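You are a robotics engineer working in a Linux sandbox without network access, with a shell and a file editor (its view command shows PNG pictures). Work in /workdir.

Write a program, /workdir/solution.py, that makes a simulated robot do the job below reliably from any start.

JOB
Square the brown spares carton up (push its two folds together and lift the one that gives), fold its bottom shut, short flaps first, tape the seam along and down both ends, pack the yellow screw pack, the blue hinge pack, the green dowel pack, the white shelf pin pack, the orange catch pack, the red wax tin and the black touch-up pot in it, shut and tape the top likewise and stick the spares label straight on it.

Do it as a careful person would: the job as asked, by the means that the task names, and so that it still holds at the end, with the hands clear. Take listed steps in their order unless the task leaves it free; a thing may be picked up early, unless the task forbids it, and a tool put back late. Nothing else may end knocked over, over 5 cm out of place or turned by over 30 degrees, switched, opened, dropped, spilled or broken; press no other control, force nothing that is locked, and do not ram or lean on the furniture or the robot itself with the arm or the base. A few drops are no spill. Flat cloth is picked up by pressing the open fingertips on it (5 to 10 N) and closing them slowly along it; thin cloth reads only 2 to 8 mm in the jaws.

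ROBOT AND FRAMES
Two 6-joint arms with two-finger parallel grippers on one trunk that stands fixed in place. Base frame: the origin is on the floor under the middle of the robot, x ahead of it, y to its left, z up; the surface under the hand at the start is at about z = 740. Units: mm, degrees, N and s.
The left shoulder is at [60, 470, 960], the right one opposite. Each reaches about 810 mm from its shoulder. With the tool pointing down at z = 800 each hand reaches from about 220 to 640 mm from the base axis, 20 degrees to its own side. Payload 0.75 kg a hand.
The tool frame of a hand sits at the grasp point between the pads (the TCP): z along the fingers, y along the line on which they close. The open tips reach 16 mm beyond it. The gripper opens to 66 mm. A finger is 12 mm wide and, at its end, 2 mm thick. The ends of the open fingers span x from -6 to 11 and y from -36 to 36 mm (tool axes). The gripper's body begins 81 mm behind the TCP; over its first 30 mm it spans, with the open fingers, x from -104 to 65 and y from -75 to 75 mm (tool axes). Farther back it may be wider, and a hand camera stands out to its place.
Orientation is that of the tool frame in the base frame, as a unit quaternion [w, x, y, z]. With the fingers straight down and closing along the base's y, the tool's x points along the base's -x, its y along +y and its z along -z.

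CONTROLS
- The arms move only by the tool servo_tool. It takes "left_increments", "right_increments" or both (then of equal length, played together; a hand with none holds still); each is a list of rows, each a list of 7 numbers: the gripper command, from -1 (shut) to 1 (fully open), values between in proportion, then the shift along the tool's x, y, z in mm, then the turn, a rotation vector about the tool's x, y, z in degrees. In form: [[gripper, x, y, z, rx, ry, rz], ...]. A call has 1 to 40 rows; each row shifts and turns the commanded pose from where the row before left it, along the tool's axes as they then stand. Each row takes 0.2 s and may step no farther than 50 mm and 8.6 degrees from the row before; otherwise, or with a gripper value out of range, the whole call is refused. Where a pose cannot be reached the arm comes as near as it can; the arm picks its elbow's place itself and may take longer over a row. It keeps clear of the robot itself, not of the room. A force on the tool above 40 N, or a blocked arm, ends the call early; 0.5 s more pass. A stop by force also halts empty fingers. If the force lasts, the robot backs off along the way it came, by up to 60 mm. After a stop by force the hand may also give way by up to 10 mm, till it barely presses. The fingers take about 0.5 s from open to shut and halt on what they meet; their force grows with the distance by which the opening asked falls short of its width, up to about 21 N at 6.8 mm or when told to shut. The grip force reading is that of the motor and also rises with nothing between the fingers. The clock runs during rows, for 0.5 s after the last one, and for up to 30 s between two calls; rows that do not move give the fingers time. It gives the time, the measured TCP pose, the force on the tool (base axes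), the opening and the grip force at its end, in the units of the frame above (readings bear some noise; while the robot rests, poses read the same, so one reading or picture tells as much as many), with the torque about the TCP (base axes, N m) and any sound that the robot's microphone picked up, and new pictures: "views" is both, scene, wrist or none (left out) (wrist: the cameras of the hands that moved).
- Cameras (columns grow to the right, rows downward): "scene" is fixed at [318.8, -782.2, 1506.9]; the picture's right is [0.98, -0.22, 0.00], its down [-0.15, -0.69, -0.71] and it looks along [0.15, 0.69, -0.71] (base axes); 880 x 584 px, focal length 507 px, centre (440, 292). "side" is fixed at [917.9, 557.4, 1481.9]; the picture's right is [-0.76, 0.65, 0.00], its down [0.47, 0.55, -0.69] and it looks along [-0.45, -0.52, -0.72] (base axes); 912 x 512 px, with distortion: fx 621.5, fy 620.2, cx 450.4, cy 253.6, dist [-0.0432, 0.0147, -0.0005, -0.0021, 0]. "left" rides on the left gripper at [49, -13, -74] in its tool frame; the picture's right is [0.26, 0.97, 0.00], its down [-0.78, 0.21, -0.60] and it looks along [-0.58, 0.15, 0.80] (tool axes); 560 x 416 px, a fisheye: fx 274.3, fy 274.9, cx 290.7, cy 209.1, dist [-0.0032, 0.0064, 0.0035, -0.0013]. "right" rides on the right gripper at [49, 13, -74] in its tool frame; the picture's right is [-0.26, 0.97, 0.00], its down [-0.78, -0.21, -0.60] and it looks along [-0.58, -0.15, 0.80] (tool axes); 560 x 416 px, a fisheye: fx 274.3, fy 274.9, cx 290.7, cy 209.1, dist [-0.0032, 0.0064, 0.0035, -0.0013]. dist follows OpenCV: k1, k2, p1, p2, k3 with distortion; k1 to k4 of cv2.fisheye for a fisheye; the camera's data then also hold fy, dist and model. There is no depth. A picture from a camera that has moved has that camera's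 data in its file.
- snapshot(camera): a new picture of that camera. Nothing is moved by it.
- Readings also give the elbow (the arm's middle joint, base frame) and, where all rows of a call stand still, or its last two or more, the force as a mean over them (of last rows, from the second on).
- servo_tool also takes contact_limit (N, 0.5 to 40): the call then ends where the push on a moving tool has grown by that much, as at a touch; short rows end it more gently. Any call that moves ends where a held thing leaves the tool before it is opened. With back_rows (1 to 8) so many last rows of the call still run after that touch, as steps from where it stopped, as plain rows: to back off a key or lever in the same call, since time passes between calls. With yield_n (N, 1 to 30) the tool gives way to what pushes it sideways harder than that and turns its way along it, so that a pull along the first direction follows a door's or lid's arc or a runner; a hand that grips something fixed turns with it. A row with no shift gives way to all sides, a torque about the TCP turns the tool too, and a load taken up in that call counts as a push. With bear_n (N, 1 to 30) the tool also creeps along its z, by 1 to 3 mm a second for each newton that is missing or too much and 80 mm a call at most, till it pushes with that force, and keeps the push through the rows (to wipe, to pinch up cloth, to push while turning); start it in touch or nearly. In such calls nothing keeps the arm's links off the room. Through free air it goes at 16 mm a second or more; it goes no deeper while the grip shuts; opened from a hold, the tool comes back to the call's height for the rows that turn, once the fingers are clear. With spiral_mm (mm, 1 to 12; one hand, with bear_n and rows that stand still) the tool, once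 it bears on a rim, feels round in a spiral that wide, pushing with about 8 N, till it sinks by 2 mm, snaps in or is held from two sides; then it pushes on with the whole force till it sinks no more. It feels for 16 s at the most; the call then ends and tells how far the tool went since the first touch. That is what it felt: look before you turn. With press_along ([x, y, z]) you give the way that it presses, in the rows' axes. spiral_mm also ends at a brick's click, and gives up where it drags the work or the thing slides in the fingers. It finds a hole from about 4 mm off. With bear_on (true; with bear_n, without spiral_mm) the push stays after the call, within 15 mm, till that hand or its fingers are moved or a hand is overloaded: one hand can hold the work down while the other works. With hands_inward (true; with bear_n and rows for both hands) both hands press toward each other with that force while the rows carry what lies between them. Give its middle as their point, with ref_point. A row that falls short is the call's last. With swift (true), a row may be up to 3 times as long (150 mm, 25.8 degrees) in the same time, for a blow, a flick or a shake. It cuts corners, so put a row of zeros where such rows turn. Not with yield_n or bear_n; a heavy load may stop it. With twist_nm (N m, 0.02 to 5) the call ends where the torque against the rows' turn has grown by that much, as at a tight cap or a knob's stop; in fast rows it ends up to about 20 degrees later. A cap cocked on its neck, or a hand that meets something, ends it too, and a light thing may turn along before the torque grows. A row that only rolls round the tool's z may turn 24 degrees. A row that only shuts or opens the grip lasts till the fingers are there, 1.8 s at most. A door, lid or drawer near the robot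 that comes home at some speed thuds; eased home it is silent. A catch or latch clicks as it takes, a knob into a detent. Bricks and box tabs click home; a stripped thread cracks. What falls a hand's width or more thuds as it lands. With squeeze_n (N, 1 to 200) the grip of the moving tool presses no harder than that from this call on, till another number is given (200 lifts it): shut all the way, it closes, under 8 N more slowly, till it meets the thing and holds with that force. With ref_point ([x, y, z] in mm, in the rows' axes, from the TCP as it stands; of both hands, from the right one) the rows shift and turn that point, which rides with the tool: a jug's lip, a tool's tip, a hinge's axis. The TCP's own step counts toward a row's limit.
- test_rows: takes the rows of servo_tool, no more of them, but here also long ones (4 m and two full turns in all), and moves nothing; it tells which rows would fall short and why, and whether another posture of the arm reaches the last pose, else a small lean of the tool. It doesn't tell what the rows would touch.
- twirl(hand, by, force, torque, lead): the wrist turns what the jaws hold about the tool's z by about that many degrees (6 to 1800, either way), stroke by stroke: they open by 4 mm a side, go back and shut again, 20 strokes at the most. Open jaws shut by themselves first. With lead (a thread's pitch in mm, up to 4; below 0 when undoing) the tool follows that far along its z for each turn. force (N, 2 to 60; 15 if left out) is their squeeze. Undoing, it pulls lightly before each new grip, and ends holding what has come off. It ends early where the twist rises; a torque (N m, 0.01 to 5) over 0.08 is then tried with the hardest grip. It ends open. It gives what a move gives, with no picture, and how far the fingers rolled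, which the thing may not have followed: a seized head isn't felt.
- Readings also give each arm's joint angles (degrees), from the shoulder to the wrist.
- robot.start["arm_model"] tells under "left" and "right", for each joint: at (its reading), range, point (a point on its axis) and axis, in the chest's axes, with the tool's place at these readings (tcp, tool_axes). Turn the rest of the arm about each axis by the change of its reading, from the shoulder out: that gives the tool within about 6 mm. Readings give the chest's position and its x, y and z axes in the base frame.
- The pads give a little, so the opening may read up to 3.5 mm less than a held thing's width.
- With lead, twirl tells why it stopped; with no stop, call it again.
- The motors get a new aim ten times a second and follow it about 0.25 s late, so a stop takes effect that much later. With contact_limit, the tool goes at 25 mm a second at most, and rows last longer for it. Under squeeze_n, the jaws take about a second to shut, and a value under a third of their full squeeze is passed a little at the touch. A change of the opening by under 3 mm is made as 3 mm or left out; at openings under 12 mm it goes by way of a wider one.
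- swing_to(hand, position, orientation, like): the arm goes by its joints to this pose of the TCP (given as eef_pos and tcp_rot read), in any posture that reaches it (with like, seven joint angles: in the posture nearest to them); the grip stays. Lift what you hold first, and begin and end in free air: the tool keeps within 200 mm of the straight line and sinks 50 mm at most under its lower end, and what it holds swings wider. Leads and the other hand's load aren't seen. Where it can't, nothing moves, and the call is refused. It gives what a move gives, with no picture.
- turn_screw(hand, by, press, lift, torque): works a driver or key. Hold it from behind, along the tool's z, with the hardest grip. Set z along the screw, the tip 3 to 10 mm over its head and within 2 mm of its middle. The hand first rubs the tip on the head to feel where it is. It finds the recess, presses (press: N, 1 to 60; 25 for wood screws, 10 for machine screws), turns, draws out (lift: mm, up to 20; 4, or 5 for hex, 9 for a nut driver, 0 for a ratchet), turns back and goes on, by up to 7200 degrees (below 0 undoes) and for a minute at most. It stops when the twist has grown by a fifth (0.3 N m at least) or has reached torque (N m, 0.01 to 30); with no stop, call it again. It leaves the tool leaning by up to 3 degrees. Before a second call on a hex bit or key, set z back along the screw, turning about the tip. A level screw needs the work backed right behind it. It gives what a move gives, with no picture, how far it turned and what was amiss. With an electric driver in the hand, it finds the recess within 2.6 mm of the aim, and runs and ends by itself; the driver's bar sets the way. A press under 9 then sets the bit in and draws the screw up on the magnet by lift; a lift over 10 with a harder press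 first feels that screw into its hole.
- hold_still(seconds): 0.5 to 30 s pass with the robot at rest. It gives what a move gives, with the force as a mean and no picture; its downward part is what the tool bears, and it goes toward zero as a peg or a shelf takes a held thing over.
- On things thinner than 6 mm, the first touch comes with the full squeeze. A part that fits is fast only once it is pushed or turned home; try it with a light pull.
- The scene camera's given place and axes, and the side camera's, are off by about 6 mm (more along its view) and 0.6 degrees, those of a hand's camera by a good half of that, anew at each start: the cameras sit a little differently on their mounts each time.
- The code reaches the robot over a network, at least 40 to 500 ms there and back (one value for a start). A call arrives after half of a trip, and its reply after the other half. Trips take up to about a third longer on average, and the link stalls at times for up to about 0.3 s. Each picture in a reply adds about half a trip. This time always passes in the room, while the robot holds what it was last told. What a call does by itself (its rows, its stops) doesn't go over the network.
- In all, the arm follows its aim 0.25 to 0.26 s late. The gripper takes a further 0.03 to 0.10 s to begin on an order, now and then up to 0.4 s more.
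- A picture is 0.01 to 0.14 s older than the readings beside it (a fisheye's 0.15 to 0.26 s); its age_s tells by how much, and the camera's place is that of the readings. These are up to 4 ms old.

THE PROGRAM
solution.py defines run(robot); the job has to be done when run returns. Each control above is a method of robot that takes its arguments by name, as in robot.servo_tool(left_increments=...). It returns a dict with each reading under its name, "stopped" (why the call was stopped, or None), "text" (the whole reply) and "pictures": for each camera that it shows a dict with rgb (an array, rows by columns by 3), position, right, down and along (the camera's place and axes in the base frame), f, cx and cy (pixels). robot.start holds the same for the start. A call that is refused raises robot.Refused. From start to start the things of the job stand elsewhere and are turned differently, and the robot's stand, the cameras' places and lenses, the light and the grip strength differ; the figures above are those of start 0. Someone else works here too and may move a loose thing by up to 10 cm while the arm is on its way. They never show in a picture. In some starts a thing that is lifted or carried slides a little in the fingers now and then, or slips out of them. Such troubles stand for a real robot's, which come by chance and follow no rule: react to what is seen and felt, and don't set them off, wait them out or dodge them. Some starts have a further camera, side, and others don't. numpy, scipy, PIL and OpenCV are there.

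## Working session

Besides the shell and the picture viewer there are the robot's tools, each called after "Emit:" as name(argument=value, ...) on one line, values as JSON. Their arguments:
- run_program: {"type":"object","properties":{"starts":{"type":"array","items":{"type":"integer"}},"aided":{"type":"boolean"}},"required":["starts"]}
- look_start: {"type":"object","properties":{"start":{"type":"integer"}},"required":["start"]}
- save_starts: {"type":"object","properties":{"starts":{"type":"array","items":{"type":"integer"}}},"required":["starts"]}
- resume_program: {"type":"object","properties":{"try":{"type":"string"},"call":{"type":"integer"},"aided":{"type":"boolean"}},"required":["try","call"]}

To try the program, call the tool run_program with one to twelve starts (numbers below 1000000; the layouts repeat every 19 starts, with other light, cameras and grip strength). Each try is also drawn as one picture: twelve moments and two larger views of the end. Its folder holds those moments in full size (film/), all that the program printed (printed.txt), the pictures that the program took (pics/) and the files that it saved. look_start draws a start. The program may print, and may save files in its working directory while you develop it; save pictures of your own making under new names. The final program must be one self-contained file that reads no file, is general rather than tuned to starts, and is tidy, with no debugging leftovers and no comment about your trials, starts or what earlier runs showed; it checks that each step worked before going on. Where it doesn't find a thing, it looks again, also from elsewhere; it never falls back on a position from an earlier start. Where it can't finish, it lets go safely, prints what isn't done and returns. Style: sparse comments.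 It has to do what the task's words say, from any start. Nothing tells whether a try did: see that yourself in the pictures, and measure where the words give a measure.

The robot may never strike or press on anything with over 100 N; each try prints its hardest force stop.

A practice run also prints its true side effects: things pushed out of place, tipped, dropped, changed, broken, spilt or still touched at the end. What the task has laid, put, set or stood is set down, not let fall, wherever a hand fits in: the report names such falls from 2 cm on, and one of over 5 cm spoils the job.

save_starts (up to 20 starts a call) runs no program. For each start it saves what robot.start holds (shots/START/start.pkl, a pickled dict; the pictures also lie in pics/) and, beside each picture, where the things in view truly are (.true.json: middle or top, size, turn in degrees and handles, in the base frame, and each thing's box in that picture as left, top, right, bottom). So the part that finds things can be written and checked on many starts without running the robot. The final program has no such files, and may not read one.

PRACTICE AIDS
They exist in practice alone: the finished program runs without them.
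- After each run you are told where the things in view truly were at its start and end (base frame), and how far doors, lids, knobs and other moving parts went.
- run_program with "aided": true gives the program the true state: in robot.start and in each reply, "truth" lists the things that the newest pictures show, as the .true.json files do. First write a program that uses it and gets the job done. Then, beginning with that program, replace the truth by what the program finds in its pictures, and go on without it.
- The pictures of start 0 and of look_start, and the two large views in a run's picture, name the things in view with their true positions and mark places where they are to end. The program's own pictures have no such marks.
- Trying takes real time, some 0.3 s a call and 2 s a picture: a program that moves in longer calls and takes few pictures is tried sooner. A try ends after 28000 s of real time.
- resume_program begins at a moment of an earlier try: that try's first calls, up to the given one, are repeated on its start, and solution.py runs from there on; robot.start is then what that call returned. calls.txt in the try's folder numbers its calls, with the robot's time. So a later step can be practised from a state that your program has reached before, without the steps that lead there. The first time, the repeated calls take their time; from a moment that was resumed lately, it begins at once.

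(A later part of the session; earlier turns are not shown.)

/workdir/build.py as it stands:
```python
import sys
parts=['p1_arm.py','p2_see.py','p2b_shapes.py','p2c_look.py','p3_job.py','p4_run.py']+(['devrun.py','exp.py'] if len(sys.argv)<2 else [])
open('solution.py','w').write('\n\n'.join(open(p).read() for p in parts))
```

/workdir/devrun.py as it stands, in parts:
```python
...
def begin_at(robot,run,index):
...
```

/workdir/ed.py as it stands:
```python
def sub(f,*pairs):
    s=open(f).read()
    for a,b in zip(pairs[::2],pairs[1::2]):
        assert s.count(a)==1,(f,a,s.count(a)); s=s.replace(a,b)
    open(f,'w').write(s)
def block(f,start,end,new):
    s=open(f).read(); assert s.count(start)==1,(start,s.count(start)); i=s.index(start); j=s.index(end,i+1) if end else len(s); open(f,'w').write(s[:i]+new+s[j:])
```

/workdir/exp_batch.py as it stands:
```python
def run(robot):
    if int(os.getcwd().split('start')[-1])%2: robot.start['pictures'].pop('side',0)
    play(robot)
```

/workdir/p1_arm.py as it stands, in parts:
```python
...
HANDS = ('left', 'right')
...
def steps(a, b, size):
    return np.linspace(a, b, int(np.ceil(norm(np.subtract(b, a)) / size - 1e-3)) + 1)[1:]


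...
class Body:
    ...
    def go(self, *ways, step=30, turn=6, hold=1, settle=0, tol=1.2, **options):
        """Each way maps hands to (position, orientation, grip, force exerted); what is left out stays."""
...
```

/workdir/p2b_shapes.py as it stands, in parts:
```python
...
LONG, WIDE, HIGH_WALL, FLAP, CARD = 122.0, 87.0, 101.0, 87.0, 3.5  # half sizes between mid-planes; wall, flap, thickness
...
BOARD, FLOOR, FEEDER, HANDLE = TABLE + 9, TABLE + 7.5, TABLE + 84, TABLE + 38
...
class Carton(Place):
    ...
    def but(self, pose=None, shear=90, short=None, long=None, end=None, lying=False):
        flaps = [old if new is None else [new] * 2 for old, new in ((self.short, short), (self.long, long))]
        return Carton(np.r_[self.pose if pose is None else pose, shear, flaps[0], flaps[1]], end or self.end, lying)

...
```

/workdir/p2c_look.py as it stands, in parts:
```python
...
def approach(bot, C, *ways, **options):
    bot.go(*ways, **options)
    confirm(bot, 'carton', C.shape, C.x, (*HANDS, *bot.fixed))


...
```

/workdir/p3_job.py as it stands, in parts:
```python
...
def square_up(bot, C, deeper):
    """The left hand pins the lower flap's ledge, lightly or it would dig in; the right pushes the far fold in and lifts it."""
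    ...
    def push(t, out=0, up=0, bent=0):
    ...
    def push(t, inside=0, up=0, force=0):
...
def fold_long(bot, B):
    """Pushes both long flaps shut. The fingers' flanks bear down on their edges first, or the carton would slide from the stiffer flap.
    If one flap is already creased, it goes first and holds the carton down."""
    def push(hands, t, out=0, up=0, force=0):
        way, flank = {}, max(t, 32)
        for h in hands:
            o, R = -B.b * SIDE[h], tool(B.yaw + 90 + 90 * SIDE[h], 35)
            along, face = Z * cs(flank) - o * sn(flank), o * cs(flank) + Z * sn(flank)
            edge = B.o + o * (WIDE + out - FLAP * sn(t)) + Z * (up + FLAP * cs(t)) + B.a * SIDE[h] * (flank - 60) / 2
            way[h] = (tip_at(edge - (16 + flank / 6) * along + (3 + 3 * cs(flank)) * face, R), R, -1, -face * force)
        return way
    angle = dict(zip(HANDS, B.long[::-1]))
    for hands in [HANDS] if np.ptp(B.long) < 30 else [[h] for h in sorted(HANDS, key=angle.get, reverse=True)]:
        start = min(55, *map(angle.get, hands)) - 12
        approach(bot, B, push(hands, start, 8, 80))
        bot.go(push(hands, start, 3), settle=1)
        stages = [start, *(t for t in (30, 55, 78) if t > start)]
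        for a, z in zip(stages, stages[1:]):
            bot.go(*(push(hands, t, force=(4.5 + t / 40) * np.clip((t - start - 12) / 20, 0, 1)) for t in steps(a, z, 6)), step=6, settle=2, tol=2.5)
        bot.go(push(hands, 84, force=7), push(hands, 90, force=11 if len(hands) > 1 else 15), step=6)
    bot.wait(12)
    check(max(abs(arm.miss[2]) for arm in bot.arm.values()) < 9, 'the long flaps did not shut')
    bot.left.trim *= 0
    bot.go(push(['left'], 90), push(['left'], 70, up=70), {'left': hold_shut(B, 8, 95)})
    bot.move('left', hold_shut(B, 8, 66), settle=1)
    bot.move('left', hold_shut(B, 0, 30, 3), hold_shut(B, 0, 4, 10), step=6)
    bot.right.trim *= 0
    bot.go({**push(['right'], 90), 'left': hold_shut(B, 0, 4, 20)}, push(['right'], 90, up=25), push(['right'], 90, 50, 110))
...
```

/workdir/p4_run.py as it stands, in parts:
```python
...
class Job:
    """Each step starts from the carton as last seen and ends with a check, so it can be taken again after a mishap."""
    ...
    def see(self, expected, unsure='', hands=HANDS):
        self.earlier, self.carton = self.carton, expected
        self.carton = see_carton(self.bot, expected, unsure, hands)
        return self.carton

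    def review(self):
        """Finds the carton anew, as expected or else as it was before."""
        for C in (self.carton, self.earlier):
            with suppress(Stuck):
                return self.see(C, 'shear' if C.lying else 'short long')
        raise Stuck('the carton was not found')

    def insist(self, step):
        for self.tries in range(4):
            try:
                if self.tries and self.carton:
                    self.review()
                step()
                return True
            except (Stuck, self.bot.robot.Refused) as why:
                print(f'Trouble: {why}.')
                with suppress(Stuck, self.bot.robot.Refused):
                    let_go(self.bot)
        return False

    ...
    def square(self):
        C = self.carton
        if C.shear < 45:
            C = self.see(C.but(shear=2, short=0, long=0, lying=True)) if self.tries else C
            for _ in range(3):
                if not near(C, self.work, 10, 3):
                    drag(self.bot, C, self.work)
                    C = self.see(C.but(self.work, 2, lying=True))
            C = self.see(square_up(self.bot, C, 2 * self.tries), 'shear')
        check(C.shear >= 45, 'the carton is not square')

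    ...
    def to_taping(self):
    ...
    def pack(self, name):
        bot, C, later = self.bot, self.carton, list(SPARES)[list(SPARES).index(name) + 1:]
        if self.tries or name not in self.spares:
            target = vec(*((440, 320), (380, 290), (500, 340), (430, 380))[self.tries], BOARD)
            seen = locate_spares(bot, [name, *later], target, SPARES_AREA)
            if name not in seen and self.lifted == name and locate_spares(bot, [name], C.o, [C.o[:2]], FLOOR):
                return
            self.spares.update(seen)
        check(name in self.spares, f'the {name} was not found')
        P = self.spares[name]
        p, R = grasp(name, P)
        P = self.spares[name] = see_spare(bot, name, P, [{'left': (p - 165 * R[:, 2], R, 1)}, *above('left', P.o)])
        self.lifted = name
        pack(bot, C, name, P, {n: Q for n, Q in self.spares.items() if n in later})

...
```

```bash
cd /workdir && cp p3_job.py old/p3_job_076.py && python - <<'E'
from ed import *
block('p3_job.py',"    angle = dict(zip(HANDS, B.long[::-1]))","        bot.go(push(hands, 84, force=7)",'''
    def ready(t, *at):
        return {h: push([h], start[h] + t, *at)[h] for h in HANDS}
    angle = dict(zip(HANDS, B.long[::-1]))
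    order = [HANDS] if np.ptp(B.long) < 30 else [[h] for h in sorted(HANDS, key=angle.get, reverse=True)]
    start = {h: min(55, *map(angle.get, hands)) for hands in order for h in hands}
    approach(bot, B, ready(-12, 8, 80))
    bot.go(ready(-12, 3), settle=1)
    bot.go(ready(-6), ready(0), step=6)
    for hands in order:
        first = start[hands[0]]
        stages = [first, *(t for t in (30, 55, 78) if t > first + 5)]
        for a, z in zip(stages, stages[1:]):
            bot.go(*(push(hands, t, force=(4.5 + t / 40) * min(1, (t - first) / 20)) for t in steps(a, z, 6)), step=6, settle=2, tol=2.5)
''')
sub('p3_job.py',"If one flap is already creased, it goes first and holds the carton down.","If one flap is already creased, it goes first, against the other hand, and then holds the carton down.")
sub('p4_run.py',"for self.tries in range(4):","for self.tries in range(6):","(430, 380))[self.tries], BOARD)","(430, 380))[self.tries % 4], BOARD)","square_up(self.bot, C, 2 * self.tries)","square_up(self.bot, C, 2 * min(self.tries, 3))")
E
cat > exp.py <<'E'
def run(robot):
    begin_at(robot,'072_start151',4); MODE['step']=(5,'seal'); JOB.earlier=JOB.carton; JOB.review(); FILM.update(fold_long=['scene','right']); 
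    JOB.to_taping(); fold_long(JOB.bot,JOB.carton); JOB.see(JOB.carton.but(short=90,long=90),'long',['right'])
E
python build.py; sed -n '/^def fold_long/,/^def hold_shut/p' p3_job.py
```

```text
def fold_long(bot, B):
    """Pushes both long flaps shut. The fingers' flanks bear down on their edges first, or the carton would slide from the stiffer flap.
    If one flap is already creased, it goes first, against the other hand, and then holds the carton down."""
    def push(hands, t, out=0, up=0, force=0):
        way, flank = {}, max(t, 32)
        for h in hands:
            o, R = -B.b * SIDE[h], tool(B.yaw + 90 + 90 * SIDE[h], 35)
            along, face = Z * cs(flank) - o * sn(flank), o * cs(flank) + Z * sn(flank)
            edge = B.o + o * (WIDE + out - FLAP * sn(t)) + Z * (up + FLAP * cs(t)) + B.a * SIDE[h] * (flank - 60) / 2
            way[h] = (tip_at(edge - (16 + flank / 6) * along + (3 + 3 * cs(flank)) * face, R), R, -1, -face * force)
        return way

    def ready(t, *at):
        return {h: push([h], start[h] + t, *at)[h] for h in HANDS}
    angle = dict(zip(HANDS, B.long[::-1]))
    order = [HANDS] if np.ptp(B.long) < 30 else [[h] for h in sorted(HANDS, key=angle.get, reverse=True)]
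    start = {h: min(55, *map(angle.get, hands)) for hands in order for h in hands}
    approach(bot, B, ready(-12, 8, 80))
    bot.go(ready(-12, 3), settle=1)
    bot.go(ready(-6), ready(0), step=6)
    for hands in order:
        first = start[hands[0]]
        stages = [first, *(t for t in (30, 55, 78) if t > first + 5)]
        for a, z in zip(stages, stages[1:]):
            bot.go(*(push(hands, t, force=(4.5 + t / 40) * min(1, (t - first) / 20)) for t in steps(a, z, 6)), step=6, settle=2, tol=2.5)
        bot.go(push(hands, 84, force=7), push(hands, 90, force=11 if len(hands) > 1 else 15), step=6)
    bot.wait(12)
    check(max(abs(arm.miss[2]) for arm in bot.arm.values()) < 9, 'the long flaps did not shut')
    bot.left.trim *= 0
    bot.go(push(['left'], 90), push(['left'], 70, up=70), {'left': hold_shut(B, 8, 95)})
    bot.move('left', hold_shut(B, 8, 66), settle=1)
    bot.move('left', hold_shut(B, 0, 30, 3), hold_shut(B, 0, 4, 10), step=6)
    bot.right.trim *= 0
    bot.go({**push(['right'], 90), 'left': hold_shut(B, 0, 4, 20)}, push(['right'], 90, up=25), push(['right'], 90, 50, 110))
    check(abs(bot.left.miss[2]) < 12, 'the long flaps are not held')


def hold_shut(B, v, z, force=0):
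```

Emit:
resume_program(try="072_start151", call=174, aided=true)

```text
start 151: the program crashed; ended at 551 s after 60 calls; force stops 1, the hardest at 40 N; side effects: sp carton back bottom is still touched; sp carton front bottom is still touched; picture: runs/077_start151/film.png
truly, at the start (base frame, mm): brown spares carton middle [451.0, 16.0, 742.0], turned -85.0 degrees; yellow screw pack middle [390.0, 250.0, 766.0], turned -86.0 degrees; brown spares carton inside top [406.0, 12.0, 828.0], turned -85.0 degrees; blue hinge pack middle [390.0, 350.0, 762.0], turned -93.0 degrees; green dowel pack middle [470.0, 250.0, 769.0], turned -95.0 degrees; white shelf pin pack middle [470.0, 350.0, 764.0], turned -84.0 degrees; orange catch pack middle [550.0, 250.0, 763.0], turned -88.0 degrees; red wax tin middle [555.0, 350.0, 761.0], turned -90.0 degrees; black touch-up pot middle [630.0, 255.0, 769.0], turned -90.0 degrees; spares label middle [496.0, -496.0, 824.0], turned -86.0 degrees; brown spares carton back bottom flap middle [371.0, -161.0, 752.0], turned to 0.0 degrees (shut 90.0, open 0.0); brown spares carton front bottom flap middle [357.0, 8.0, 742.0], turned to 0.0 degrees (shut 90.0, open 0.0); brown spares carton right bottom flap middle [377.0, -196.0, 745.0], turned to -0.0 degrees (shut 90.0, open 0.0); brown spares carton back wall middle [464.0, -154.0, 752.0], turned to 178.0 degrees (shut 90.0, open 0.0); brown spares carton left bottom flap middle [358.0, 43.0, 749.0], turned to 0.0 degrees (shut 90.0, open 0.0); brown spares carton right wall middle [467.0, -189.0, 745.0], turned to 2.0 degrees (shut 90.0, open 0.0)
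truly, at the end (base frame, mm): brown spares carton middle [402.0, -116.0, 876.0], turned -26.0 degrees; yellow screw pack middle [390.0, 250.0, 766.0], turned -86.0 degrees; brown spares carton inside top [440.0, -37.0, 919.0], turned -26.0 degrees; blue hinge pack middle [390.0, 350.0, 762.0], turned -93.0 degrees; green dowel pack middle [469.0, 256.0, 769.0], turned -92.0 degrees; white shelf pin pack middle [470.0, 350.0, 764.0], turned -84.0 degrees; orange catch pack middle [550.0, 250.0, 763.0], turned -88.0 degrees; red wax tin middle [555.0, 350.0, 761.0], turned -90.0 degrees; black touch-up pot middle [630.0, 255.0, 769.0], turned -90.0 degrees; spares label middle [496.0, -496.0, 824.0], turned -86.0 degrees; brown spares carton front bottom flap middle [411.0, -96.0, 965.0], turned to 27.2 degrees (shut 90.0, open 0.0); brown spares carton back bottom flap middle [459.0, 2.0, 924.0], turned to 90.3 degrees (shut 90.0, open 0.0); brown spares carton left bottom flap middle [370.0, -2.0, 921.0], turned to 90.0 degrees (shut 90.0, open 0.0); brown spares carton back wall middle [478.0, 40.0, 873.0], turned to 89.9 degrees (shut 90.0, open 0.0); brown spares carton right bottom flap middle [511.0, -72.0, 921.0], turned to 90.0 degrees (shut 90.0, open 0.0); brown spares carton left wall middle [331.0, 16.0, 875.0], turned to 90.1 degrees (shut 90.0, open 0.0)
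truly, parts that move: brown spares carton back bottom flap turns from 90 (shut) to 0 (open) degrees: 0 at the start, -1.4 to 90.3 on the way, 90.3 at the end; brown spares carton front bottom flap turns from 90 (shut) to 0 (open) degrees: 0 at the start, -1 to 29.1 on the way, 27.2 at the end; brown spares carton right bottom flap turns from 90 (shut) to 0 (open) degrees: -0 at the start, -1.5 to 140.1 on the way, 90 at the end; brown spares carton back wall turns from 90 (shut) to 0 (open) degrees: 178 at the start, 45 to 178 on the way, 89.9 at the end; brown spares carton left bottom flap turns from 90 (shut) to 0 (open) degrees: 0 at the start, -1.7 to 140.6 on the way, 90 at the end; brown spares carton right wall turns from 90 (shut) to 0 (open) degrees: 2 at the start, 2 to 135 on the way, 89.1 at the end; brown spares carton left wall turns from 90 (shut) to 0 (open) degrees: 2 at the start, 2 to 93.6 on the way, 90.1 at the end; brown spares carton left top flap turns from 90 (shut) to 0 (open) degrees: 0 at the start, 0 to 0 on the way, 0 at the end
Traceback (most recent call last):
  File "solution.py", line 1734, in run
    JOB.to_taping(); fold_long(JOB.bot,JOB.carton); JOB.see(JOB.carton.but(short=90,long=90),'long',['right'])
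    ~~~~~~~~~~~~~^^
  File "solution.py", line 1503, in to_taping
    fold_long(bot, C)
    ~~~~~~~~~^^^^^^^^
  File "solution.py", line 1126, in fold_long
    bot.go(*(push(hands, t, force=(4.5 + t / 40) * min(1, (t - first) / 20)) for t in steps(a, z, 6)), step=6, settle=2, tol=2.5)
    ~~~~~~^^^^^^^^^^^^^^^^^^^^^^^^^^^^^^^^^^^^^^^^^^^^^^^^^^^^^^^^^^^^^^^^^^^^^^^^^^^^^^^^^^^^^^^^^^^^^^^^^^^^^^^^^^^^^^^^^^^^^^^
  File "solution.py", line 280, in go
    self.send({h: r + self.still(h, hold) for h, r in rows.items()}, **options)
    ~~~~~~~~~^^^^^^^^^^^^^^^^^^^^^^^^^^^^^^^^^^^^^^^^^^^^^^^^^^^^^^^^^^^^^^^^^^
  File "solution.py", line 1663, in _traced
    try: _send(bot,rows,**o)
         ~~~~~^^^^^^^^^^^^^^
  File "solution.py", line 264, in send
    raise Stuck(reply['stopped'])
<run_path>.Stuck: stopped in row 6 (right hand): the force on the tool passed its limit at 40 N (the readings are from after the stop); the commanded pose is now the measured one
```

```bash
cd /workdir; cut -c1-420 runs/077_start151/trace.txt | sed 's/bot\.[a-z]*(\(.\{25\}\)[^|]*|/\1|/' | tail -32; ls runs/077_start151/reel | grep jpg | head -40
```

```text
499.8 fold_long ready(-12, 3), settle=1) | l [ 466.5  -14.  1007. ] miss [ 1.6 -0.9  7.2] F [10, -13, 4] w 0.0 | r [ 362.8 -162.9 1014. ] miss [0.4 1.7 3.7] F [2, 1, 4] w 0.0  
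      carton [ 382. -137.  876.] yaw -30 [('back bottom ', 42), ('front bottom', 0), ('right bottom', 88), ('left bottom ', 86), ('right wall', 89)]
502.4 fold_long ready(-12, 3), settle=1) | l [ 465.3  -13.1 1002.5] miss [ 0.4 -0.   2.7] F [8, -11, 3] w 0.0 | r [ 360.4 -162.6 1009.7] miss [-2.1  2.  -0.5] F [1, 2, 4] w 0.0  
      carton [ 382. -137.  876.] yaw -30 [('back bottom ', 42), ('front bottom', 0), ('right bottom', 88), ('left bottom ', 86), ('right wall', 89)]
505.9 fold_long ready(-6), ready(0), step| l [452.9 -22.7 990.5] miss [-0.3  0.1 -0.2] F [7, -11, 3] w 0.0 | r [ 374.9 -147.2 1012.8] miss [ 1.5 -0.7  1.4] F [-11, -8, -3] w 0.0  
      carton [ 382. -137.  876.] yaw -30 [('back bottom ', 42), ('front bottom', 1), ('right bottom', 88), ('left bottom ', 86), ('right wall', 89)]
508.9 fold_long *(push(hands, t, force=(4| l [440.6 -28.4 975.9] miss [-2.3 -1.2 -3. ] F [6, -4, 3] w 0.0  
      carton [ 381. -137.  876.] yaw -30 [('back bottom ', 60), ('front bottom', 1), ('left bottom ', 88), ('right bottom', 88)]
511.6 fold_long *(push(hands, t, force=(4| l [439.2 -27.3 975.3] miss [-3.8 -0.2 -3.6] F [-2, 6, -1] w 0.0  
      carton [ 381. -137.  876.] yaw -30 [('back bottom ', 60), ('front bottom', 1), ('left bottom ', 88), ('right bottom', 88)]
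514.3 fold_long *(push(hands, t, force=(4| l [438.7 -28.  976.2] miss [-4.3 -0.8 -2.8] F [-6, 10, -2] w 0.0  
      carton [ 381. -137.  876.] yaw -30 [('back bottom ', 60), ('front bottom', 1), ('left bottom ', 88), ('right bottom', 88)]
518.4 fold_long *(push(hands, t, force=(4| l [430.2 -28.9 960.3] miss [ 1.2 -0.8  5. ] F [4, -3, 2] w 0.0  
      carton [ 380. -137.  876.] yaw -30 [('back bottom ', 76), ('front bottom', 1), ('left bottom ', 89), ('right bottom', 89)]
521.0 fold_long *(push(hands, t, force=(4| l [428.5 -27.4 957. ] miss [-0.4  0.7  1.8] F [4, -4, 5] w 0.0  
      carton [ 380. -135.  876.] yaw -30 [('back bottom ', 80), ('front bottom', 1), ('left bottom ', 89), ('right bottom', 89)]
524.5 fold_long push(hands, 84, force=7),| l [426.8 -24.8 945.3] miss [3.  0.3 2.7] F [5, -9, 20] w 0.0  
      carton [ 379. -132.  876.] yaw -30 [('back bottom ', 90), ('front bottom', 1), ('left bottom ', 90), ('right bottom', 90)]
529.0 fold_long *(push(hands, t, force=(4| r [ 397.4 -109.8 1005. ] miss [3.6 2.8 5.2] F [-3, -4, 4] w 0.0  
      carton [ 381. -127.  876.] yaw -30 [('back bottom ', 90), ('front bottom', 25), ('left bottom ', 90), ('right bottom', 90)]
531.7 fold_long *(push(hands, t, force=(4| r [ 394.1 -110.1 1000.9] miss [0.3 2.5 1.1] F [4, 0, 6] w 0.0  
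      carton [ 381. -127.  876.] yaw -30 [('back bottom ', 90), ('front bottom', 25), ('left bottom ', 90), ('right bottom', 90)]
534.3 fold_long *(push(hands, t, force=(4| r [ 393.  -111.1  999.6] miss [-0.8  1.4 -0.2] F [-2, -2, 4] w 0.0  
      carton [ 381. -127.  876.] yaw -30 [('back bottom ', 90), ('front bottom', 25), ('left bottom ', 90), ('right bottom', 90)]
538.8 fold_long *(push(hands, t, force=(4| r [ 407.7 -100.6  988.8] miss [-6.5  0.4  9.9] F [-17, -14, 10] w 0.0  
      carton [ 393. -118.  875.] yaw -28 [('front bottom', 29), ('back bottom ', 90), ('left bottom ', 90), ('right bottom', 90)]
541.5 fold_long *(push(hands, t, force=(4| r [ 413.  -100.4  983.2] miss [-1.2  0.6  4.3] F [-19, -16, 12] w 0.0  
      carton [ 398. -116.  874.] yaw -27 [('front bottom', 29), ('back bottom ', 90), ('left bottom ', 90), ('right bottom', 90)]
544.1 fold_long *(push(hands, t, force=(4| r [ 413.2 -100.3  983.1] miss [-1.   0.6  4.2] F [-4, -5, 21] w 0.0  
      carton [ 398. -116.  874.] yaw -27 [('front bottom', 29), ('back bottom ', 90), ('left bottom ', 90), ('right bottom', 90)]
549.8 fold_long *(push(hands, t, force=(4| r [ 415.5 -100.3  985.6] miss [-0.1 -0.   0. ] F [-2, -2, 6] w 0.0  
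      carton [ 402. -116.  876.] yaw -26 [('front bottom', 27), ('back bottom ', 90), ('left bottom ', 90), ('right bottom', 90)]
0493.7_right.jpg
0493.7_scene.jpg
0499.8_right.jpg
0499.8_scene.jpg
0502.4_right.jpg
0502.4_scene.jpg
0505.9_right.jpg
0505.9_scene.jpg
0508.9_right.jpg
0508.9_scene.jpg
0511.6_right.jpg
0511.6_scene.jpg
0514.3_right.jpg
0514.3_scene.jpg
0518.4_right.jpg
0518.4_scene.jpg
0521.0_right.jpg
0521.0_scene.jpg
0524.5_right.jpg
0524.5_scene.jpg
0529.0_right.jpg
0529.0_scene.jpg
0531.7_right.jpg
0531.7_scene.jpg
0534.3_right.jpg
0534.3_scene.jpg
0538.8_right.jpg
0538.8_scene.jpg
0541.5_right.jpg
0541.5_scene.jpg
0544.1_right.jpg
0544.1_scene.jpg
0549.8_right.jpg
0549.8_scene.jpg
```

```bash
cd /workdir && cp old/p3_job_076.py p3_job.py && python - <<'E'
from ed import *
block('p3_job.py',"    angle = dict(zip(HANDS, B.long[::-1]))","        stages = [start,",'''    angle = dict(zip(HANDS, B.long[::-1]))
    order = [HANDS] if np.ptp(B.long) < 30 else [[h] for h in sorted(HANDS, key=angle.get)]
    approach(bot, B, {**push(order[-1], 0, 8, -10), **push(order[0], min(55, *B.long) - 12, 8, 80)})
    for hands in order:
        start = min(55, *map(angle.get, hands)) - 12
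        bot.go({**push(order[-1], 0, 0, -FLAP), **push(hands, start, 3)}, settle=1)
''')
sub('p3_job.py',"If one flap is already creased, it goes first and holds the carton down.","If one flap is already creased, its hand backs the rim till the other flap is down.",
"(30, 55, 78) if t > start)","(30, 55, 78) if t > start + 5)")
E
python build.py; sed -n '/^def fold_long/,/^    bot.wait/p' p3_job.py
```

```text
def fold_long(bot, B):
    """Pushes both long flaps shut. The fingers' flanks bear down on their edges first, or the carton would slide from the stiffer flap.
    If one flap is already creased, its hand backs the rim till the other flap is down."""
    def push(hands, t, out=0, up=0, force=0):
        way, flank = {}, max(t, 32)
        for h in hands:
            o, R = -B.b * SIDE[h], tool(B.yaw + 90 + 90 * SIDE[h], 35)
            along, face = Z * cs(flank) - o * sn(flank), o * cs(flank) + Z * sn(flank)
            edge = B.o + o * (WIDE + out - FLAP * sn(t)) + Z * (up + FLAP * cs(t)) + B.a * SIDE[h] * (flank - 60) / 2
            way[h] = (tip_at(edge - (16 + flank / 6) * along + (3 + 3 * cs(flank)) * face, R), R, -1, -face * force)
        return way
    angle = dict(zip(HANDS, B.long[::-1]))
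    order = [HANDS] if np.ptp(B.long) < 30 else [[h] for h in sorted(HANDS, key=angle.get)]
    approach(bot, B, {**push(order[-1], 0, 8, -10), **push(order[0], min(55, *B.long) - 12, 8, 80)})
    for hands in order:
        start = min(55, *map(angle.get, hands)) - 12
        bot.go({**push(order[-1], 0, 0, -FLAP), **push(hands, start, 3)}, settle=1)
        stages = [start, *(t for t in (30, 55, 78) if t > start + 5)]
        for a, z in zip(stages, stages[1:]):
            bot.go(*(push(hands, t, force=(4.5 + t / 40) * np.clip((t - start - 12) / 20, 0, 1)) for t in steps(a, z, 6)), step=6, settle=2, tol=2.5)
        bot.go(push(hands, 84, force=7), push(hands, 90, force=11 if len(hands) > 1 else 15), step=6)
    bot.wait(12)
```

Emit:
resume_program(try="072_start151", call=174, aided=true)

```text
start 151: the program crashed; ended at 642 s after 100 calls; force stops 0; side effects: none; picture: runs/078_start151/film.png
truly, at the start (base frame, mm): brown spares carton middle [451.0, 16.0, 742.0], turned -85.0 degrees; yellow screw pack middle [390.0, 250.0, 766.0], turned -86.0 degrees; brown spares carton inside top [406.0, 12.0, 828.0], turned -85.0 degrees; blue hinge pack middle [390.0, 350.0, 762.0], turned -93.0 degrees; green dowel pack middle [470.0, 250.0, 769.0], turned -95.0 degrees; white shelf pin pack middle [470.0, 350.0, 764.0], turned -84.0 degrees; orange catch pack middle [550.0, 250.0, 763.0], turned -88.0 degrees; red wax tin middle [555.0, 350.0, 761.0], turned -90.0 degrees; black touch-up pot middle [630.0, 255.0, 769.0], turned -90.0 degrees; spares label middle [496.0, -496.0, 824.0], turned -86.0 degrees; brown spares carton back bottom flap middle [371.0, -161.0, 752.0], turned to 0.0 degrees (shut 90.0, open 0.0); brown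 spares carton front bottom flap middle [357.0, 8.0, 742.0], turned to 0.0 degrees (shut 90.0, open 0.0); brown spares carton right bottom flap middle [377.0, -196.0, 745.0], turned to -0.0 degrees (shut 90.0, open 0.0); brown spares carton back wall middle [464.0, -154.0, 752.0], turned to 178.0 degrees (shut 90.0, open 0.0); brown spares carton left bottom flap middle [358.0, 43.0, 749.0], turned to 0.0 degrees (shut 90.0, open 0.0); brown spares carton right wall middle [467.0, -189.0, 745.0], turned to 2.0 degrees (shut 90.0, open 0.0)
truly, at the end (base frame, mm): brown spares carton middle [361.0, -194.0, 875.0], turned -24.0 degrees; yellow screw pack middle [390.0, 250.0, 766.0], turned -86.0 degrees; brown spares carton inside top [397.0, -115.0, 920.0], turned -24.0 degrees; blue hinge pack middle [390.0, 350.0, 762.0], turned -93.0 degrees; green dowel pack middle [469.0, 256.0, 769.0], turned -92.0 degrees; white shelf pin pack middle [470.0, 350.0, 764.0], turned -84.0 degrees; orange catch pack middle [550.0, 250.0, 763.0], turned -88.0 degrees; red wax tin middle [555.0, 350.0, 761.0], turned -90.0 degrees; black touch-up pot middle [630.0, 255.0, 769.0], turned -90.0 degrees; spares label middle [496.0, -496.0, 824.0], turned -86.0 degrees; brown spares carton back bottom flap middle [423.0, -70.0, 953.0], turned to 53.4 degrees (shut 90.0, open 0.0); brown spares carton front bottom flap middle [375.0, -163.0, 952.0], turned to 53.4 degrees (shut 90.0, open 0.0); brown spares carton left bottom flap middle [327.0, -85.0, 923.0], turned to 88.8 degrees (shut 90.0, open 0.0); brown spares carton right bottom flap middle [471.0, -148.0, 923.0], turned to 88.8 degrees (shut 90.0, open 0.0); brown spares carton back wall middle [437.0, -38.0, 876.0], turned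 to 91.9 degrees (shut 90.0, open 0.0); brown spares carton left wall middle [288.0, -66.0, 876.0], turned to 88.1 degrees (shut 90.0, open 0.0)
truly, parts that move: brown spares carton back bottom flap turns from 90 (shut) to 0 (open) degrees: 0 at the start, 0 to 90.3 on the way, 53.4 at the end; brown spares carton front bottom flap turns from 90 (shut) to 0 (open) degrees: 0 at the start, 0 to 90.3 on the way, 53.4 at the end; brown spares carton right bottom flap turns from 90 (shut) to 0 (open) degrees: -0 at the start, -0 to 90 on the way, 88.8 at the end; brown spares carton back wall turns from 90 (shut) to 0 (open) degrees: 178 at the start, 87.9 to 178 on the way, 91.9 at the end; brown spares carton left bottom flap turns from 90 (shut) to 0 (open) degrees: 0 at the start, 0 to 90 on the way, 88.8 at the end; brown spares carton right wall turns from 90 (shut) to 0 (open) degrees: 2 at the start, 2 to 91.8 on the way, 91.8 at the end; brown spares carton left wall turns from 90 (shut) to 0 (open) degrees: 89.1 at the start, 88.1 to 92.1 on the way, 88.1 at the end; brown spares carton back top flap turns from 90 (shut) to 0 (open) degrees: 1 at the start, 1 to 4.2 on the way, 2.9 at the end
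Traceback (most recent call last):
  File "solution.py", line 1729, in run
    JOB.to_taping(); fold_long(JOB.bot,JOB.carton); JOB.see(JOB.carton.but(short=90,long=90),'long',['right'])
    ~~~~~~~~~~~~~^^
  File "solution.py", line 1502, in to_taping
    check(near(self.see(C.but(self.taping)), self.taping, 20, 8), 'the carton is out of place')
    ~~~~~^^^^^^^^^^^^^^^^^^^^^^^^^^^^^^^^^^^^^^^^^^^^^^^^^^^^^^^^^^^^^^^^^^^^^^^^^^^^^^^^^^^^^^
  File "solution.py", line 23, in check
    raise Stuck(complaint)
<run_path>.Stuck: the carton is out of place
```

```bash
cd /workdir; cut -c1-200 runs/078_start151/notes.txt; cut -c1-420 runs/078_start151/trace.txt | sed 's/bot\.[a-z]*(\(.\{25\}\)[^|]*|/\1|/; s/ F \[[^]]*\] w [0-9.]*//g; s/(.\(left\|right\) [a-z ]*., [0-9]*),\? \?//g' | tail -62
```

```text
 482 carton 429 -64 -31 90 84 88 3 42 | e 3 -2 -1 0 -1 0 2 0 | 0.61
 494 confirm carton 133 133 0
 607 carton 437 -65 -30 93 86 87 51 51 | e 2 -2 0 1 -3 -2 -2 -3 | 0.58
 617 confirm carton 173 173 1
 640 carton 402 -118 -25 89 84 89 55 54 | e 8 -4 -1 -2 -5 0 1 1 | 0.51
482.1 find withdraw(bot, post) | l [ 339.7  136.7 1160.3] miss [-1.5  0.7  7.7] | r [ 480.  -389.1 1158.4] miss [-1.9  0.3  5.8]  
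494.0 fold_long approach(bot, B, {**push(order[-1], 0, 8, -10), **push(order | l [ 490.5   28.5 1014.9] miss [ 0.6 -0.  13.5] | r [ 357.9 -166.7 1095.2] miss [-2.   2.2  4.9]  
      carton [ 382. -137.  876.] yaw -30 [('back bottom ', 42), ('front bottom', 0), ]
500.1 fold_long {**push(order[-1], 0, 0, | l [489.2  21.3 939.3] miss [ 3.4 -0.3 14.9] | r [ 363.2 -163.7 1014.7] miss [0.8 0.9 4.4]  
      carton [ 382. -137.  876.] yaw -30 [('back bottom ', 42), ('front bottom', 0), ]
502.8 fold_long {**push(order[-1], 0, 0, | l [485.7  20.2 924.4] miss [-0.1 -1.5 -0. ] | r [ 361.1 -162.5 1009.4] miss [-1.3  2.1 -0.8]  
      carton [ 382. -137.  876.] yaw -30 [('front bottom', 0), ('back bottom ', 50), ]
508.0 fold_long *(push(hands, t, force=(4| r [ 397.4 -111.5 1004.1] miss [3.7 1.1 4.3]  
      carton [ 385. -134.  876.] yaw -30 [('front bottom', 26), ('back bottom ', 51), ]
510.7 fold_long *(push(hands, t, force=(4| r [ 396.9 -111.3 1002.8] miss [3.2 1.3 3. ]  
      carton [ 385. -134.  876.] yaw -30 [('front bottom', 27), ('back bottom ', 51), ]
513.4 fold_long *(push(hands, t, force=(4| r [ 393.9 -112.5  999. ] miss [ 0.1  0.2 -0.8]  
      carton [ 385. -134.  876.] yaw -30 [('front bottom', 27), ('back bottom ', 51), ]
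517.8 fold_long *(push(hands, t, force=(4| r [408.  -96.8 980.9] miss [-6.1  4.2  1.9]  
      carton [ 389. -134.  876.] yaw -30 [('front bottom', 53), ('back bottom ', 51), ]
520.5 fold_long *(push(hands, t, force=(4| r [ 418.6 -103.4  978.2] miss [ 4.5 -2.4 -0.8]  
      carton [ 389. -134.  876.] yaw -30 [('front bottom', 55), ('back bottom ', 51), ]
523.2 fold_long *(push(hands, t, force=(4| r [ 418.5 -103.5  978. ] miss [ 4.4 -2.5 -1. ]  
      carton [ 389. -134.  876.] yaw -30 [('front bottom', 55), ('back bottom ', 51), ]
527.2 fold_long *(push(hands, t, force=(4| r [423.8 -97.  955.3] miss [-4.3  3.   0.1]  
      carton [ 390. -135.  876.] yaw -30 [('front bottom', 82), ('back bottom ', 51), ]
530.0 fold_long *(push(hands, t, force=(4| r [428.8 -99.4 952. ] miss [ 0.7  0.7 -3.2]  
      carton [ 395. -138.  876.] yaw -30 [('front bottom', 86), ('back bottom ', 51), ]
532.7 fold_long *(push(hands, t, force=(4| r [428.6 -99.7 952.1] miss [ 0.5  0.4 -3.1]  
      carton [ 394. -138.  876.] yaw -30 [('front bottom', 84), ('back bottom ', 51), ]
536.2 fold_long push(hands, 84, force=7),| r [ 428.8 -100.1  947.3] miss [-4.5  3.   4.7]  
      carton [ 394. -139.  876.] yaw -30 [('front bottom', 90), ('back bottom ', 51), ]
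539.2 fold_long {**push(order[-1], 0, 0, | l [ 464.5  -16.2 1005.8] miss [-0.5 -3.3  5.9]  
      carton [ 394. -139.  876.] yaw -30 [('front bottom', 90), ('back bottom ', 46), ]
541.9 fold_long {**push(order[-1], 0, 0, | l [ 463.9  -16.9 1002.4] miss [-1.1 -4.   2.4]  
      carton [ 394. -139.  876.] yaw -30 [('front bottom', 90), ('back bottom ', 46), ]
546.4 fold_long *(push(hands, t, force=(4| l [442.9 -27.5 976.6] miss [-0.1 -0.3 -2.4]  
      carton [ 394. -139.  876.] yaw -30 [('front bottom', 90), ('back bottom ', 60), ]
550.4 fold_long *(push(hands, t, force=(4| l [429.7 -26.7 953.3] miss [ 0.7  1.4 -1.9]  
      carton [ 394. -139.  876.] yaw -30 [('front bottom', 90), ('back bottom ', 83), ]
553.9 fold_long push(hands, 84, force=7),| l [427.8 -24.7 945.3] miss [4.  0.4 2.7]  
      carton [ 394. -138.  876.] yaw -30 [('front bottom', 90), ('back bottom ', 90), ]
571.9 fold_long push(['left'], 90), push(| l [ 369.6  -14.6 1039.9] miss [ 1.4 -0.   5.8]  
      carton [ 395. -138.  876.] yaw -30 [('front bottom', 90), ('back bottom ', 53), ]
574.6 fold_long 'left', hold_shut(B, 8, 6| l [ 367.9  -14.5 1014.9] miss [-0.3  0.   9.8]  
      carton [ 395. -138.  876.] yaw -30 [('front bottom', 90), ('back bottom ', 53), ]
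577.3 fold_long 'left', hold_shut(B, 8, 6| l [ 367.1  -14.6 1003.3] miss [-1.1 -0.  -1.8]  
      carton [ 395. -138.  876.] yaw -30 [('front bottom', 90), ('back bottom ', 53)]
582.1 fold_long 'left', hold_shut(B, 0, 3| l [363.1 -22.  944.9] miss [-1.  -0.6  1.8]  
      carton [ 394. -138.  876.] yaw -30 [('front bottom', 90), ('back bottom ', 90)]
586.6 fold_long {**push(['right'], 90), '| r [ 407.5 -144.  1055.7] miss [-0.   2.   3.1] | l [362.  -23.  944.7] miss [-2.1 -1.6  1.6]  
      carton [ 394. -139.  876.] yaw -30 [('back bottom ', 90), ('front bottom', 90)]
591.1 let_go {h: (None, None, min(1, (| l [363.  -26.3 954.3] miss [-1.1 -4.9 11.2] | r [ 407.3 -144.2 1056.4] miss [-0.2  1.8  3.8]  
592.8 let_go h, bot.shifted(h, up * Z | l [358.1 -15.1 970.3] miss [ 1.9 -3.5  6.7]  
594.6 let_go h, bot.shifted(h, up * Z | l [349.6  -4.2 991. ] miss [ 1.4 -2.4  1.8]  
596.7 let_go h, bot.shifted(h, up * Z | l [ 347.6   -3.5 1041. ] miss [-0.5 -1.6  1.8]  
607.3 find withdraw(bot, post) | l [ 382.   206.  1152.5] miss [ 0.9  1.3 -0.1] | r [ 522.2 -322.1 1153.9] miss [ 0.4 -1.5  1.3]  
616.9 drag approach(bot, C, press(C.pose, 140 if C.flat else 80), press | l [ 379.5   21.5 1014.9] miss [-0.3 -1.2 11. ] | r [ 489.3 -149.1 1007.7] miss [0.6 1.7 3.7]  
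621.5 drag press(C.pose, 25), settle| l [379.5  20.8 974. ] miss [-0.3 -1.9  5.1] | r [ 489.6 -148.8  974.5] miss [0.9 1.9 5.5]  
622.8 drag press(C.pose, 25), settle| l [378.2  22.8 967.8] miss [-1.6  0.1 -1.1] | r [ 489.5 -150.8  970.1] miss [0.8 0.  1.2]  
625.4 drag press(C.pose), press(C.po| l [376.6  17.8 944.4] miss [-3.2 -4.9  0.5] | r [ 490.9 -148.9  947.5] miss [2.2 1.9 3.5]  
630.9 drag *(press(p, 0, 6, 2.5) for| l [328.7 -47.6 949.4] miss [-8.8 -5.3  5.4] | r [ 432.2 -217.   944.1] miss [-4.2  5.   0.2]  
633.7 drag press(goal, 2), press(goa| l [ 340.9  -39.5 1008.2] miss [3.4 2.8 4.2] | r [ 435.8 -219.1 1002.4] miss [-0.5  2.9 -1.6]  
639.5 find withdraw(bot, post) | l [ 343.6  135.5 1154.1] miss [ 1.  -0.3  1.5] | r [ 483.6 -389.5 1153.1] miss [ 0.2 -0.   0.5]  
```

```bash
cd /workdir && cp exp_batch.py exp.py && python build.py && export OMP_NUM_THREADS=1 && timeout 500 python dry.py "[0,18]" 5 2>&1 | tail -8
```

```text
8 spread
9 pack l:sheet=-2@18 l:green=14@0 l:white=13@18
16 look_again
17 short_flaps
18 to_taping
19 seal r:handle=-12@0 hands=14@0 rq6=9@18
20 fetch_label r:feeder=9@0 hands=6@0
21 press_label
```

Emit:
run_program(starts=[208,198,200,193,190,192,195,196,197,203,204,202], aided=true)

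```text
start 208: the program ran to its end; ended at 1757 s after 662 calls; force stops 0; side effects: none; picture: runs/079_start208/film.png
truly, at the start (base frame, mm): brown spares carton middle [451.0, 16.0, 742.0], turned -85.0 degrees; yellow screw pack middle [390.0, 250.0, 766.0], turned -86.0 degrees; brown spares carton inside top [406.0, 12.0, 828.0], turned -85.0 degrees; blue hinge pack middle [390.0, 350.0, 762.0], turned -93.0 degrees; green dowel pack middle [470.0, 250.0, 769.0], turned -95.0 degrees; white shelf pin pack middle [470.0, 350.0, 764.0], turned -84.0 degrees; orange catch pack middle [550.0, 250.0, 763.0], turned -88.0 degrees; red wax tin middle [555.0, 350.0, 761.0], turned -90.0 degrees; black touch-up pot middle [630.0, 255.0, 769.0], turned -90.0 degrees; spares label middle [496.0, -496.0, 824.0], turned -86.0 degrees; spares board middle [510.0, 300.0, 744.0], turned -90.0 degrees; brown spares carton left wall middle [448.0, 51.0, 749.0], turned to 2.0 degrees (shut 90.0, open 0.0); brown spares carton left bottom flap middle [358.0, 43.0, 749.0], turned to 0.0 degrees (shut 90.0, open 0.0); brown spares carton front bottom flap middle [357.0, 8.0, 742.0], turned to 0.0 degrees (shut 90.0, open 0.0); brown spares carton back bottom flap middle [371.0, -161.0, 752.0], turned to 0.0 degrees (shut 90.0, open 0.0); brown spares carton right bottom flap middle [377.0, -196.0, 745.0], turned to -0.0 degrees (shut 90.0, open 0.0)
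truly, at the end (base frame, mm): brown spares carton middle [442.0, -60.0, 792.0], turned -33.0 degrees; spares label middle [417.0, -97.0, 845.0], turned -123.0 degrees; brown spares carton back top flap middle [371.0, -170.0, 843.0], turned to 90.1 degrees (shut 90.0, open 0.0); brown spares carton back wall middle [348.0, -206.0, 792.0], turned to 90.1 degrees (shut 90.0, open 0.0); label feeder middle [523.0, -494.0, 786.0], turned -86.0 degrees; red carton tape gun middle [495.0, -359.0, 778.0], turned 5.0 degrees; tape gun board middle [497.0, -426.0, 744.0], turned -86.0 degrees; brown spares carton right top flap middle [461.0, -176.0, 839.0], turned to 90.0 degrees (shut 90.0, open 0.0); spares board middle [510.0, 300.0, 744.0], turned -90.0 degrees; brown spares carton right wall middle [497.0, -199.0, 792.0], turned to 89.9 degrees (shut 90.0, open 0.0); brown spares carton left top flap middle [329.0, -90.0, 839.0], turned to 90.0 degrees (shut 90.0, open 0.0); orange work shirt middle [473.0, 630.0, 751.0], its own corners (two of the hem, then the upper outer ends) [[631.0, 675.0, 748.0], [631.0, 583.0, 750.0], [528.0, 530.0, 750.0], [528.0, 731.0, 750.0]], the middle of its top edge [656.0, 630.0, 742.0], 29% lying open; brown spares carton front top flap middle [418.0, -96.0, 843.0], turned to 90.2 degrees (shut 90.0, open 0.0)
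truly, parts that move: brown spares carton left wall turns from 90 (shut) to 0 (open) degrees: 2 at the start, 2 to 93.5 on the way, 89.9 at the end; brown spares carton left bottom flap turns from 90 (shut) to 0 (open) degrees: 0 at the start, -1.2 to 140.4 on the way, 89.7 at the end; brown spares carton front bottom flap turns from 90 (shut) to 0 (open) degrees: 0 at the start, -1.2 to 90.3 on the way, 90 at the end; brown spares carton back bottom flap turns from 90 (shut) to 0 (open) degrees: 0 at the start, -0.6 to 90.3 on the way, 90 at the end; brown spares carton right bottom flap turns from 90 (shut) to 0 (open) degrees: -0 at the start, -1.3 to 140.2 on the way, 89.7 at the end; brown spares carton left top flap turns from 90 (shut) to 0 (open) degrees: 0 at the start, -88.4 to 135.3 on the way, 90 at the end; brown spares carton front top flap turns from 90 (shut) to 0 (open) degrees: 0 at the start, -94 to 90.3 on the way, 90.2 at the end; brown spares carton back wall turns from 90 (shut) to 0 (open) degrees: 178 at the start, 45 to 178 on the way, 90.1 at the end
Trouble: the blue hinge pack seems to have moved.
  at (10, 'blue h') t=960
finished t=1757 cpu 137 rss 259

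start 198: the program ran to its end; ended at 1561 s after 637 calls; force stops 0; side effects: none; picture: runs/079_start198/film.png
truly, at the start (base frame, mm): brown spares carton middle [423.0, 41.0, 742.0], turned -80.0 degrees; yellow screw pack middle [340.0, 250.0, 766.0], turned -86.0 degrees; brown spares carton inside top [379.0, 33.0, 828.0], turned -80.0 degrees; blue hinge pack middle [340.0, 350.0, 762.0], turned -93.0 degrees; green dowel pack middle [420.0, 250.0, 769.0], turned -95.0 degrees; white shelf pin pack middle [420.0, 350.0, 764.0], turned -84.0 degrees; orange catch pack middle [500.0, 250.0, 763.0], turned -88.0 degrees; red wax tin middle [505.0, 350.0, 761.0], turned -90.0 degrees; black touch-up pot middle [580.0, 255.0, 769.0], turned -90.0 degrees; spares label middle [470.0, -481.0, 824.0], turned -81.0 degrees; brown spares carton front bottom flap middle [330.0, 24.0, 742.0], turned to 0.0 degrees (shut 90.0, open 0.0); brown spares carton left bottom flap middle [328.0, 59.0, 749.0], turned to 0.0 degrees (shut 90.0, open 0.0); brown spares carton back bottom flap middle [360.0, -143.0, 752.0], turned to 0.0 degrees (shut 90.0, open 0.0); spares board middle [460.0, 300.0, 744.0], turned -90.0 degrees; brown spares carton right bottom flap middle [370.0, -177.0, 745.0], turned to -0.0 degrees (shut 90.0, open 0.0); brown spares carton left wall middle [416.0, 75.0, 749.0], turned to 2.0 degrees (shut 90.0, open 0.0)
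truly, at the end (base frame, mm): brown spares carton middle [399.0, -45.0, 792.0], turned -28.0 degrees; spares label middle [378.0, -84.0, 845.0], turned -118.0 degrees; label feeder middle [496.0, -477.0, 786.0], turned -81.0 degrees; red carton tape gun middle [458.0, -346.0, 778.0], turned 9.0 degrees; brown spares carton back top flap middle [339.0, -161.0, 843.0], turned to 90.1 degrees (shut 90.0, open 0.0); spares board middle [460.0, 300.0, 744.0], turned -90.0 degrees; tape gun board middle [465.0, -411.0, 744.0], turned -81.0 degrees; brown spares carton back wall middle [319.0, -200.0, 792.0], turned to 90.2 degrees (shut 90.0, open 0.0); brown spares carton right top flap middle [429.0, -159.0, 839.0], turned to 90.0 degrees (shut 90.0, open 0.0); orange work shirt middle [423.0, 630.0, 751.0], its own corners (two of the hem, then the upper outer ends) [[581.0, 675.0, 748.0], [581.0, 583.0, 750.0], [478.0, 530.0, 750.0], [478.0, 731.0, 750.0]], the middle of its top edge [606.0, 630.0, 742.0], 29% lying open; brown spares carton right wall middle [467.0, -179.0, 792.0], turned to 89.8 degrees (shut 90.0, open 0.0); brown spares carton left top flap middle [289.0, -86.0, 839.0], turned to 90.0 degrees (shut 90.0, open 0.0); brown spares carton front top flap middle [379.0, -84.0, 843.0], turned to 90.2 degrees (shut 90.0, open 0.0)
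truly, parts that move: brown spares carton front bottom flap turns from 90 (shut) to 0 (open) degrees: 0 at the start, -3.7 to 90.3 on the way, 90 at the end; brown spares carton left bottom flap turns from 90 (shut) to 0 (open) degrees: 0 at the start, 0 to 140.6 on the way, 89.7 at the end; brown spares carton back bottom flap turns from 90 (shut) to 0 (open) degrees: 0 at the start, -1.5 to 90.3 on the way, 90 at the end; brown spares carton right bottom flap turns from 90 (shut) to 0 (open) degrees: -0 at the start, -0 to 140.6 on the way, 89.7 at the end; brown spares carton left wall turns from 90 (shut) to 0 (open) degrees: 2 at the start, 2 to 93.4 on the way, 89.8 at the end; brown spares carton left top flap turns from 90 (shut) to 0 (open) degrees: 0 at the start, -87.4 to 135.2 on the way, 90 at the end; brown spares carton front top flap turns from 90 (shut) to 0 (open) degrees: 0 at the start, -88.9 to 90.3 on the way, 90.2 at the end; brown spares carton back wall turns from 90 (shut) to 0 (open) degrees: 178 at the start, 45 to 178 on the way, 90.2 at the end
finished t=1561 cpu 116 rss 259

start 200: the program ran to its end; ended at 1477 s after 650 calls; force stops 0; side effects: none; picture: runs/079_start200/film.png
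truly, at the start (base frame, mm): brown spares carton middle [442.0, 68.0, 742.0], turned -91.0 degrees; yellow screw pack middle [336.0, 259.0, 766.0], turned -87.0 degrees; brown spares carton inside top [398.0, 69.0, 828.0], turned -91.0 degrees; blue hinge pack middle [337.0, 359.0, 762.0], turned -94.0 degrees; green dowel pack middle [416.0, 258.0, 769.0], turned -96.0 degrees; white shelf pin pack middle [417.0, 358.0, 764.0], turned -85.0 degrees; orange catch pack middle [496.0, 257.0, 763.0], turned -89.0 degrees; red wax tin middle [502.0, 356.0, 761.0], turned -91.0 degrees; black touch-up pot middle [576.0, 260.0, 769.0], turned -91.0 degrees; spares label middle [510.0, -480.0, 824.0], turned -90.0 degrees; brown spares carton back bottom flap middle [346.0, -100.0, 752.0], turned to 0.0 degrees (shut 90.0, open 0.0); brown spares carton back wall middle [440.0, -102.0, 752.0], turned to 178.0 degrees (shut 90.0, open 0.0); brown spares carton right bottom flap middle [349.0, -136.0, 745.0], turned to -0.0 degrees (shut 90.0, open 0.0); brown spares carton front bottom flap middle [348.0, 69.0, 742.0], turned to 0.0 degrees (shut 90.0, open 0.0); brown spares carton left bottom flap middle [353.0, 104.0, 749.0], turned to 0.0 degrees (shut 90.0, open 0.0); brown spares carton right wall middle [439.0, -137.0, 745.0], turned to 2.0 degrees (shut 90.0, open 0.0)
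truly, at the end (base frame, mm): brown spares carton middle [403.0, -42.0, 792.0], turned -27.0 degrees; spares label middle [382.0, -81.0, 845.0], turned -117.0 degrees; spares board middle [456.0, 307.0, 744.0], turned -91.0 degrees; brown spares carton back top flap middle [343.0, -158.0, 843.0], turned to 90.1 degrees (shut 90.0, open 0.0); brown spares carton back wall middle [323.0, -197.0, 792.0], turned to 90.2 degrees (shut 90.0, open 0.0); label feeder middle [536.0, -480.0, 786.0], turned -90.0 degrees; brown spares carton right top flap middle [433.0, -155.0, 839.0], turned to 89.9 degrees (shut 90.0, open 0.0); tape gun board middle [515.0, -410.0, 744.0], turned -90.0 degrees; red carton tape gun middle [520.0, -343.0, 778.0], turned 1.0 degrees; orange work shirt middle [423.0, 630.0, 751.0], its own corners (two of the hem, then the upper outer ends) [[581.0, 675.0, 748.0], [581.0, 583.0, 750.0], [478.0, 530.0, 750.0], [478.0, 731.0, 750.0]], the middle of its top edge [606.0, 630.0, 742.0], 29% lying open; brown spares carton right wall middle [471.0, -175.0, 792.0], turned to 89.8 degrees (shut 90.0, open 0.0); brown spares carton left top flap middle [293.0, -83.0, 839.0], turned to 89.9 degrees (shut 90.0, open 0.0); brown spares carton front top flap middle [383.0, -80.0, 843.0], turned to 90.2 degrees (shut 90.0, open 0.0)
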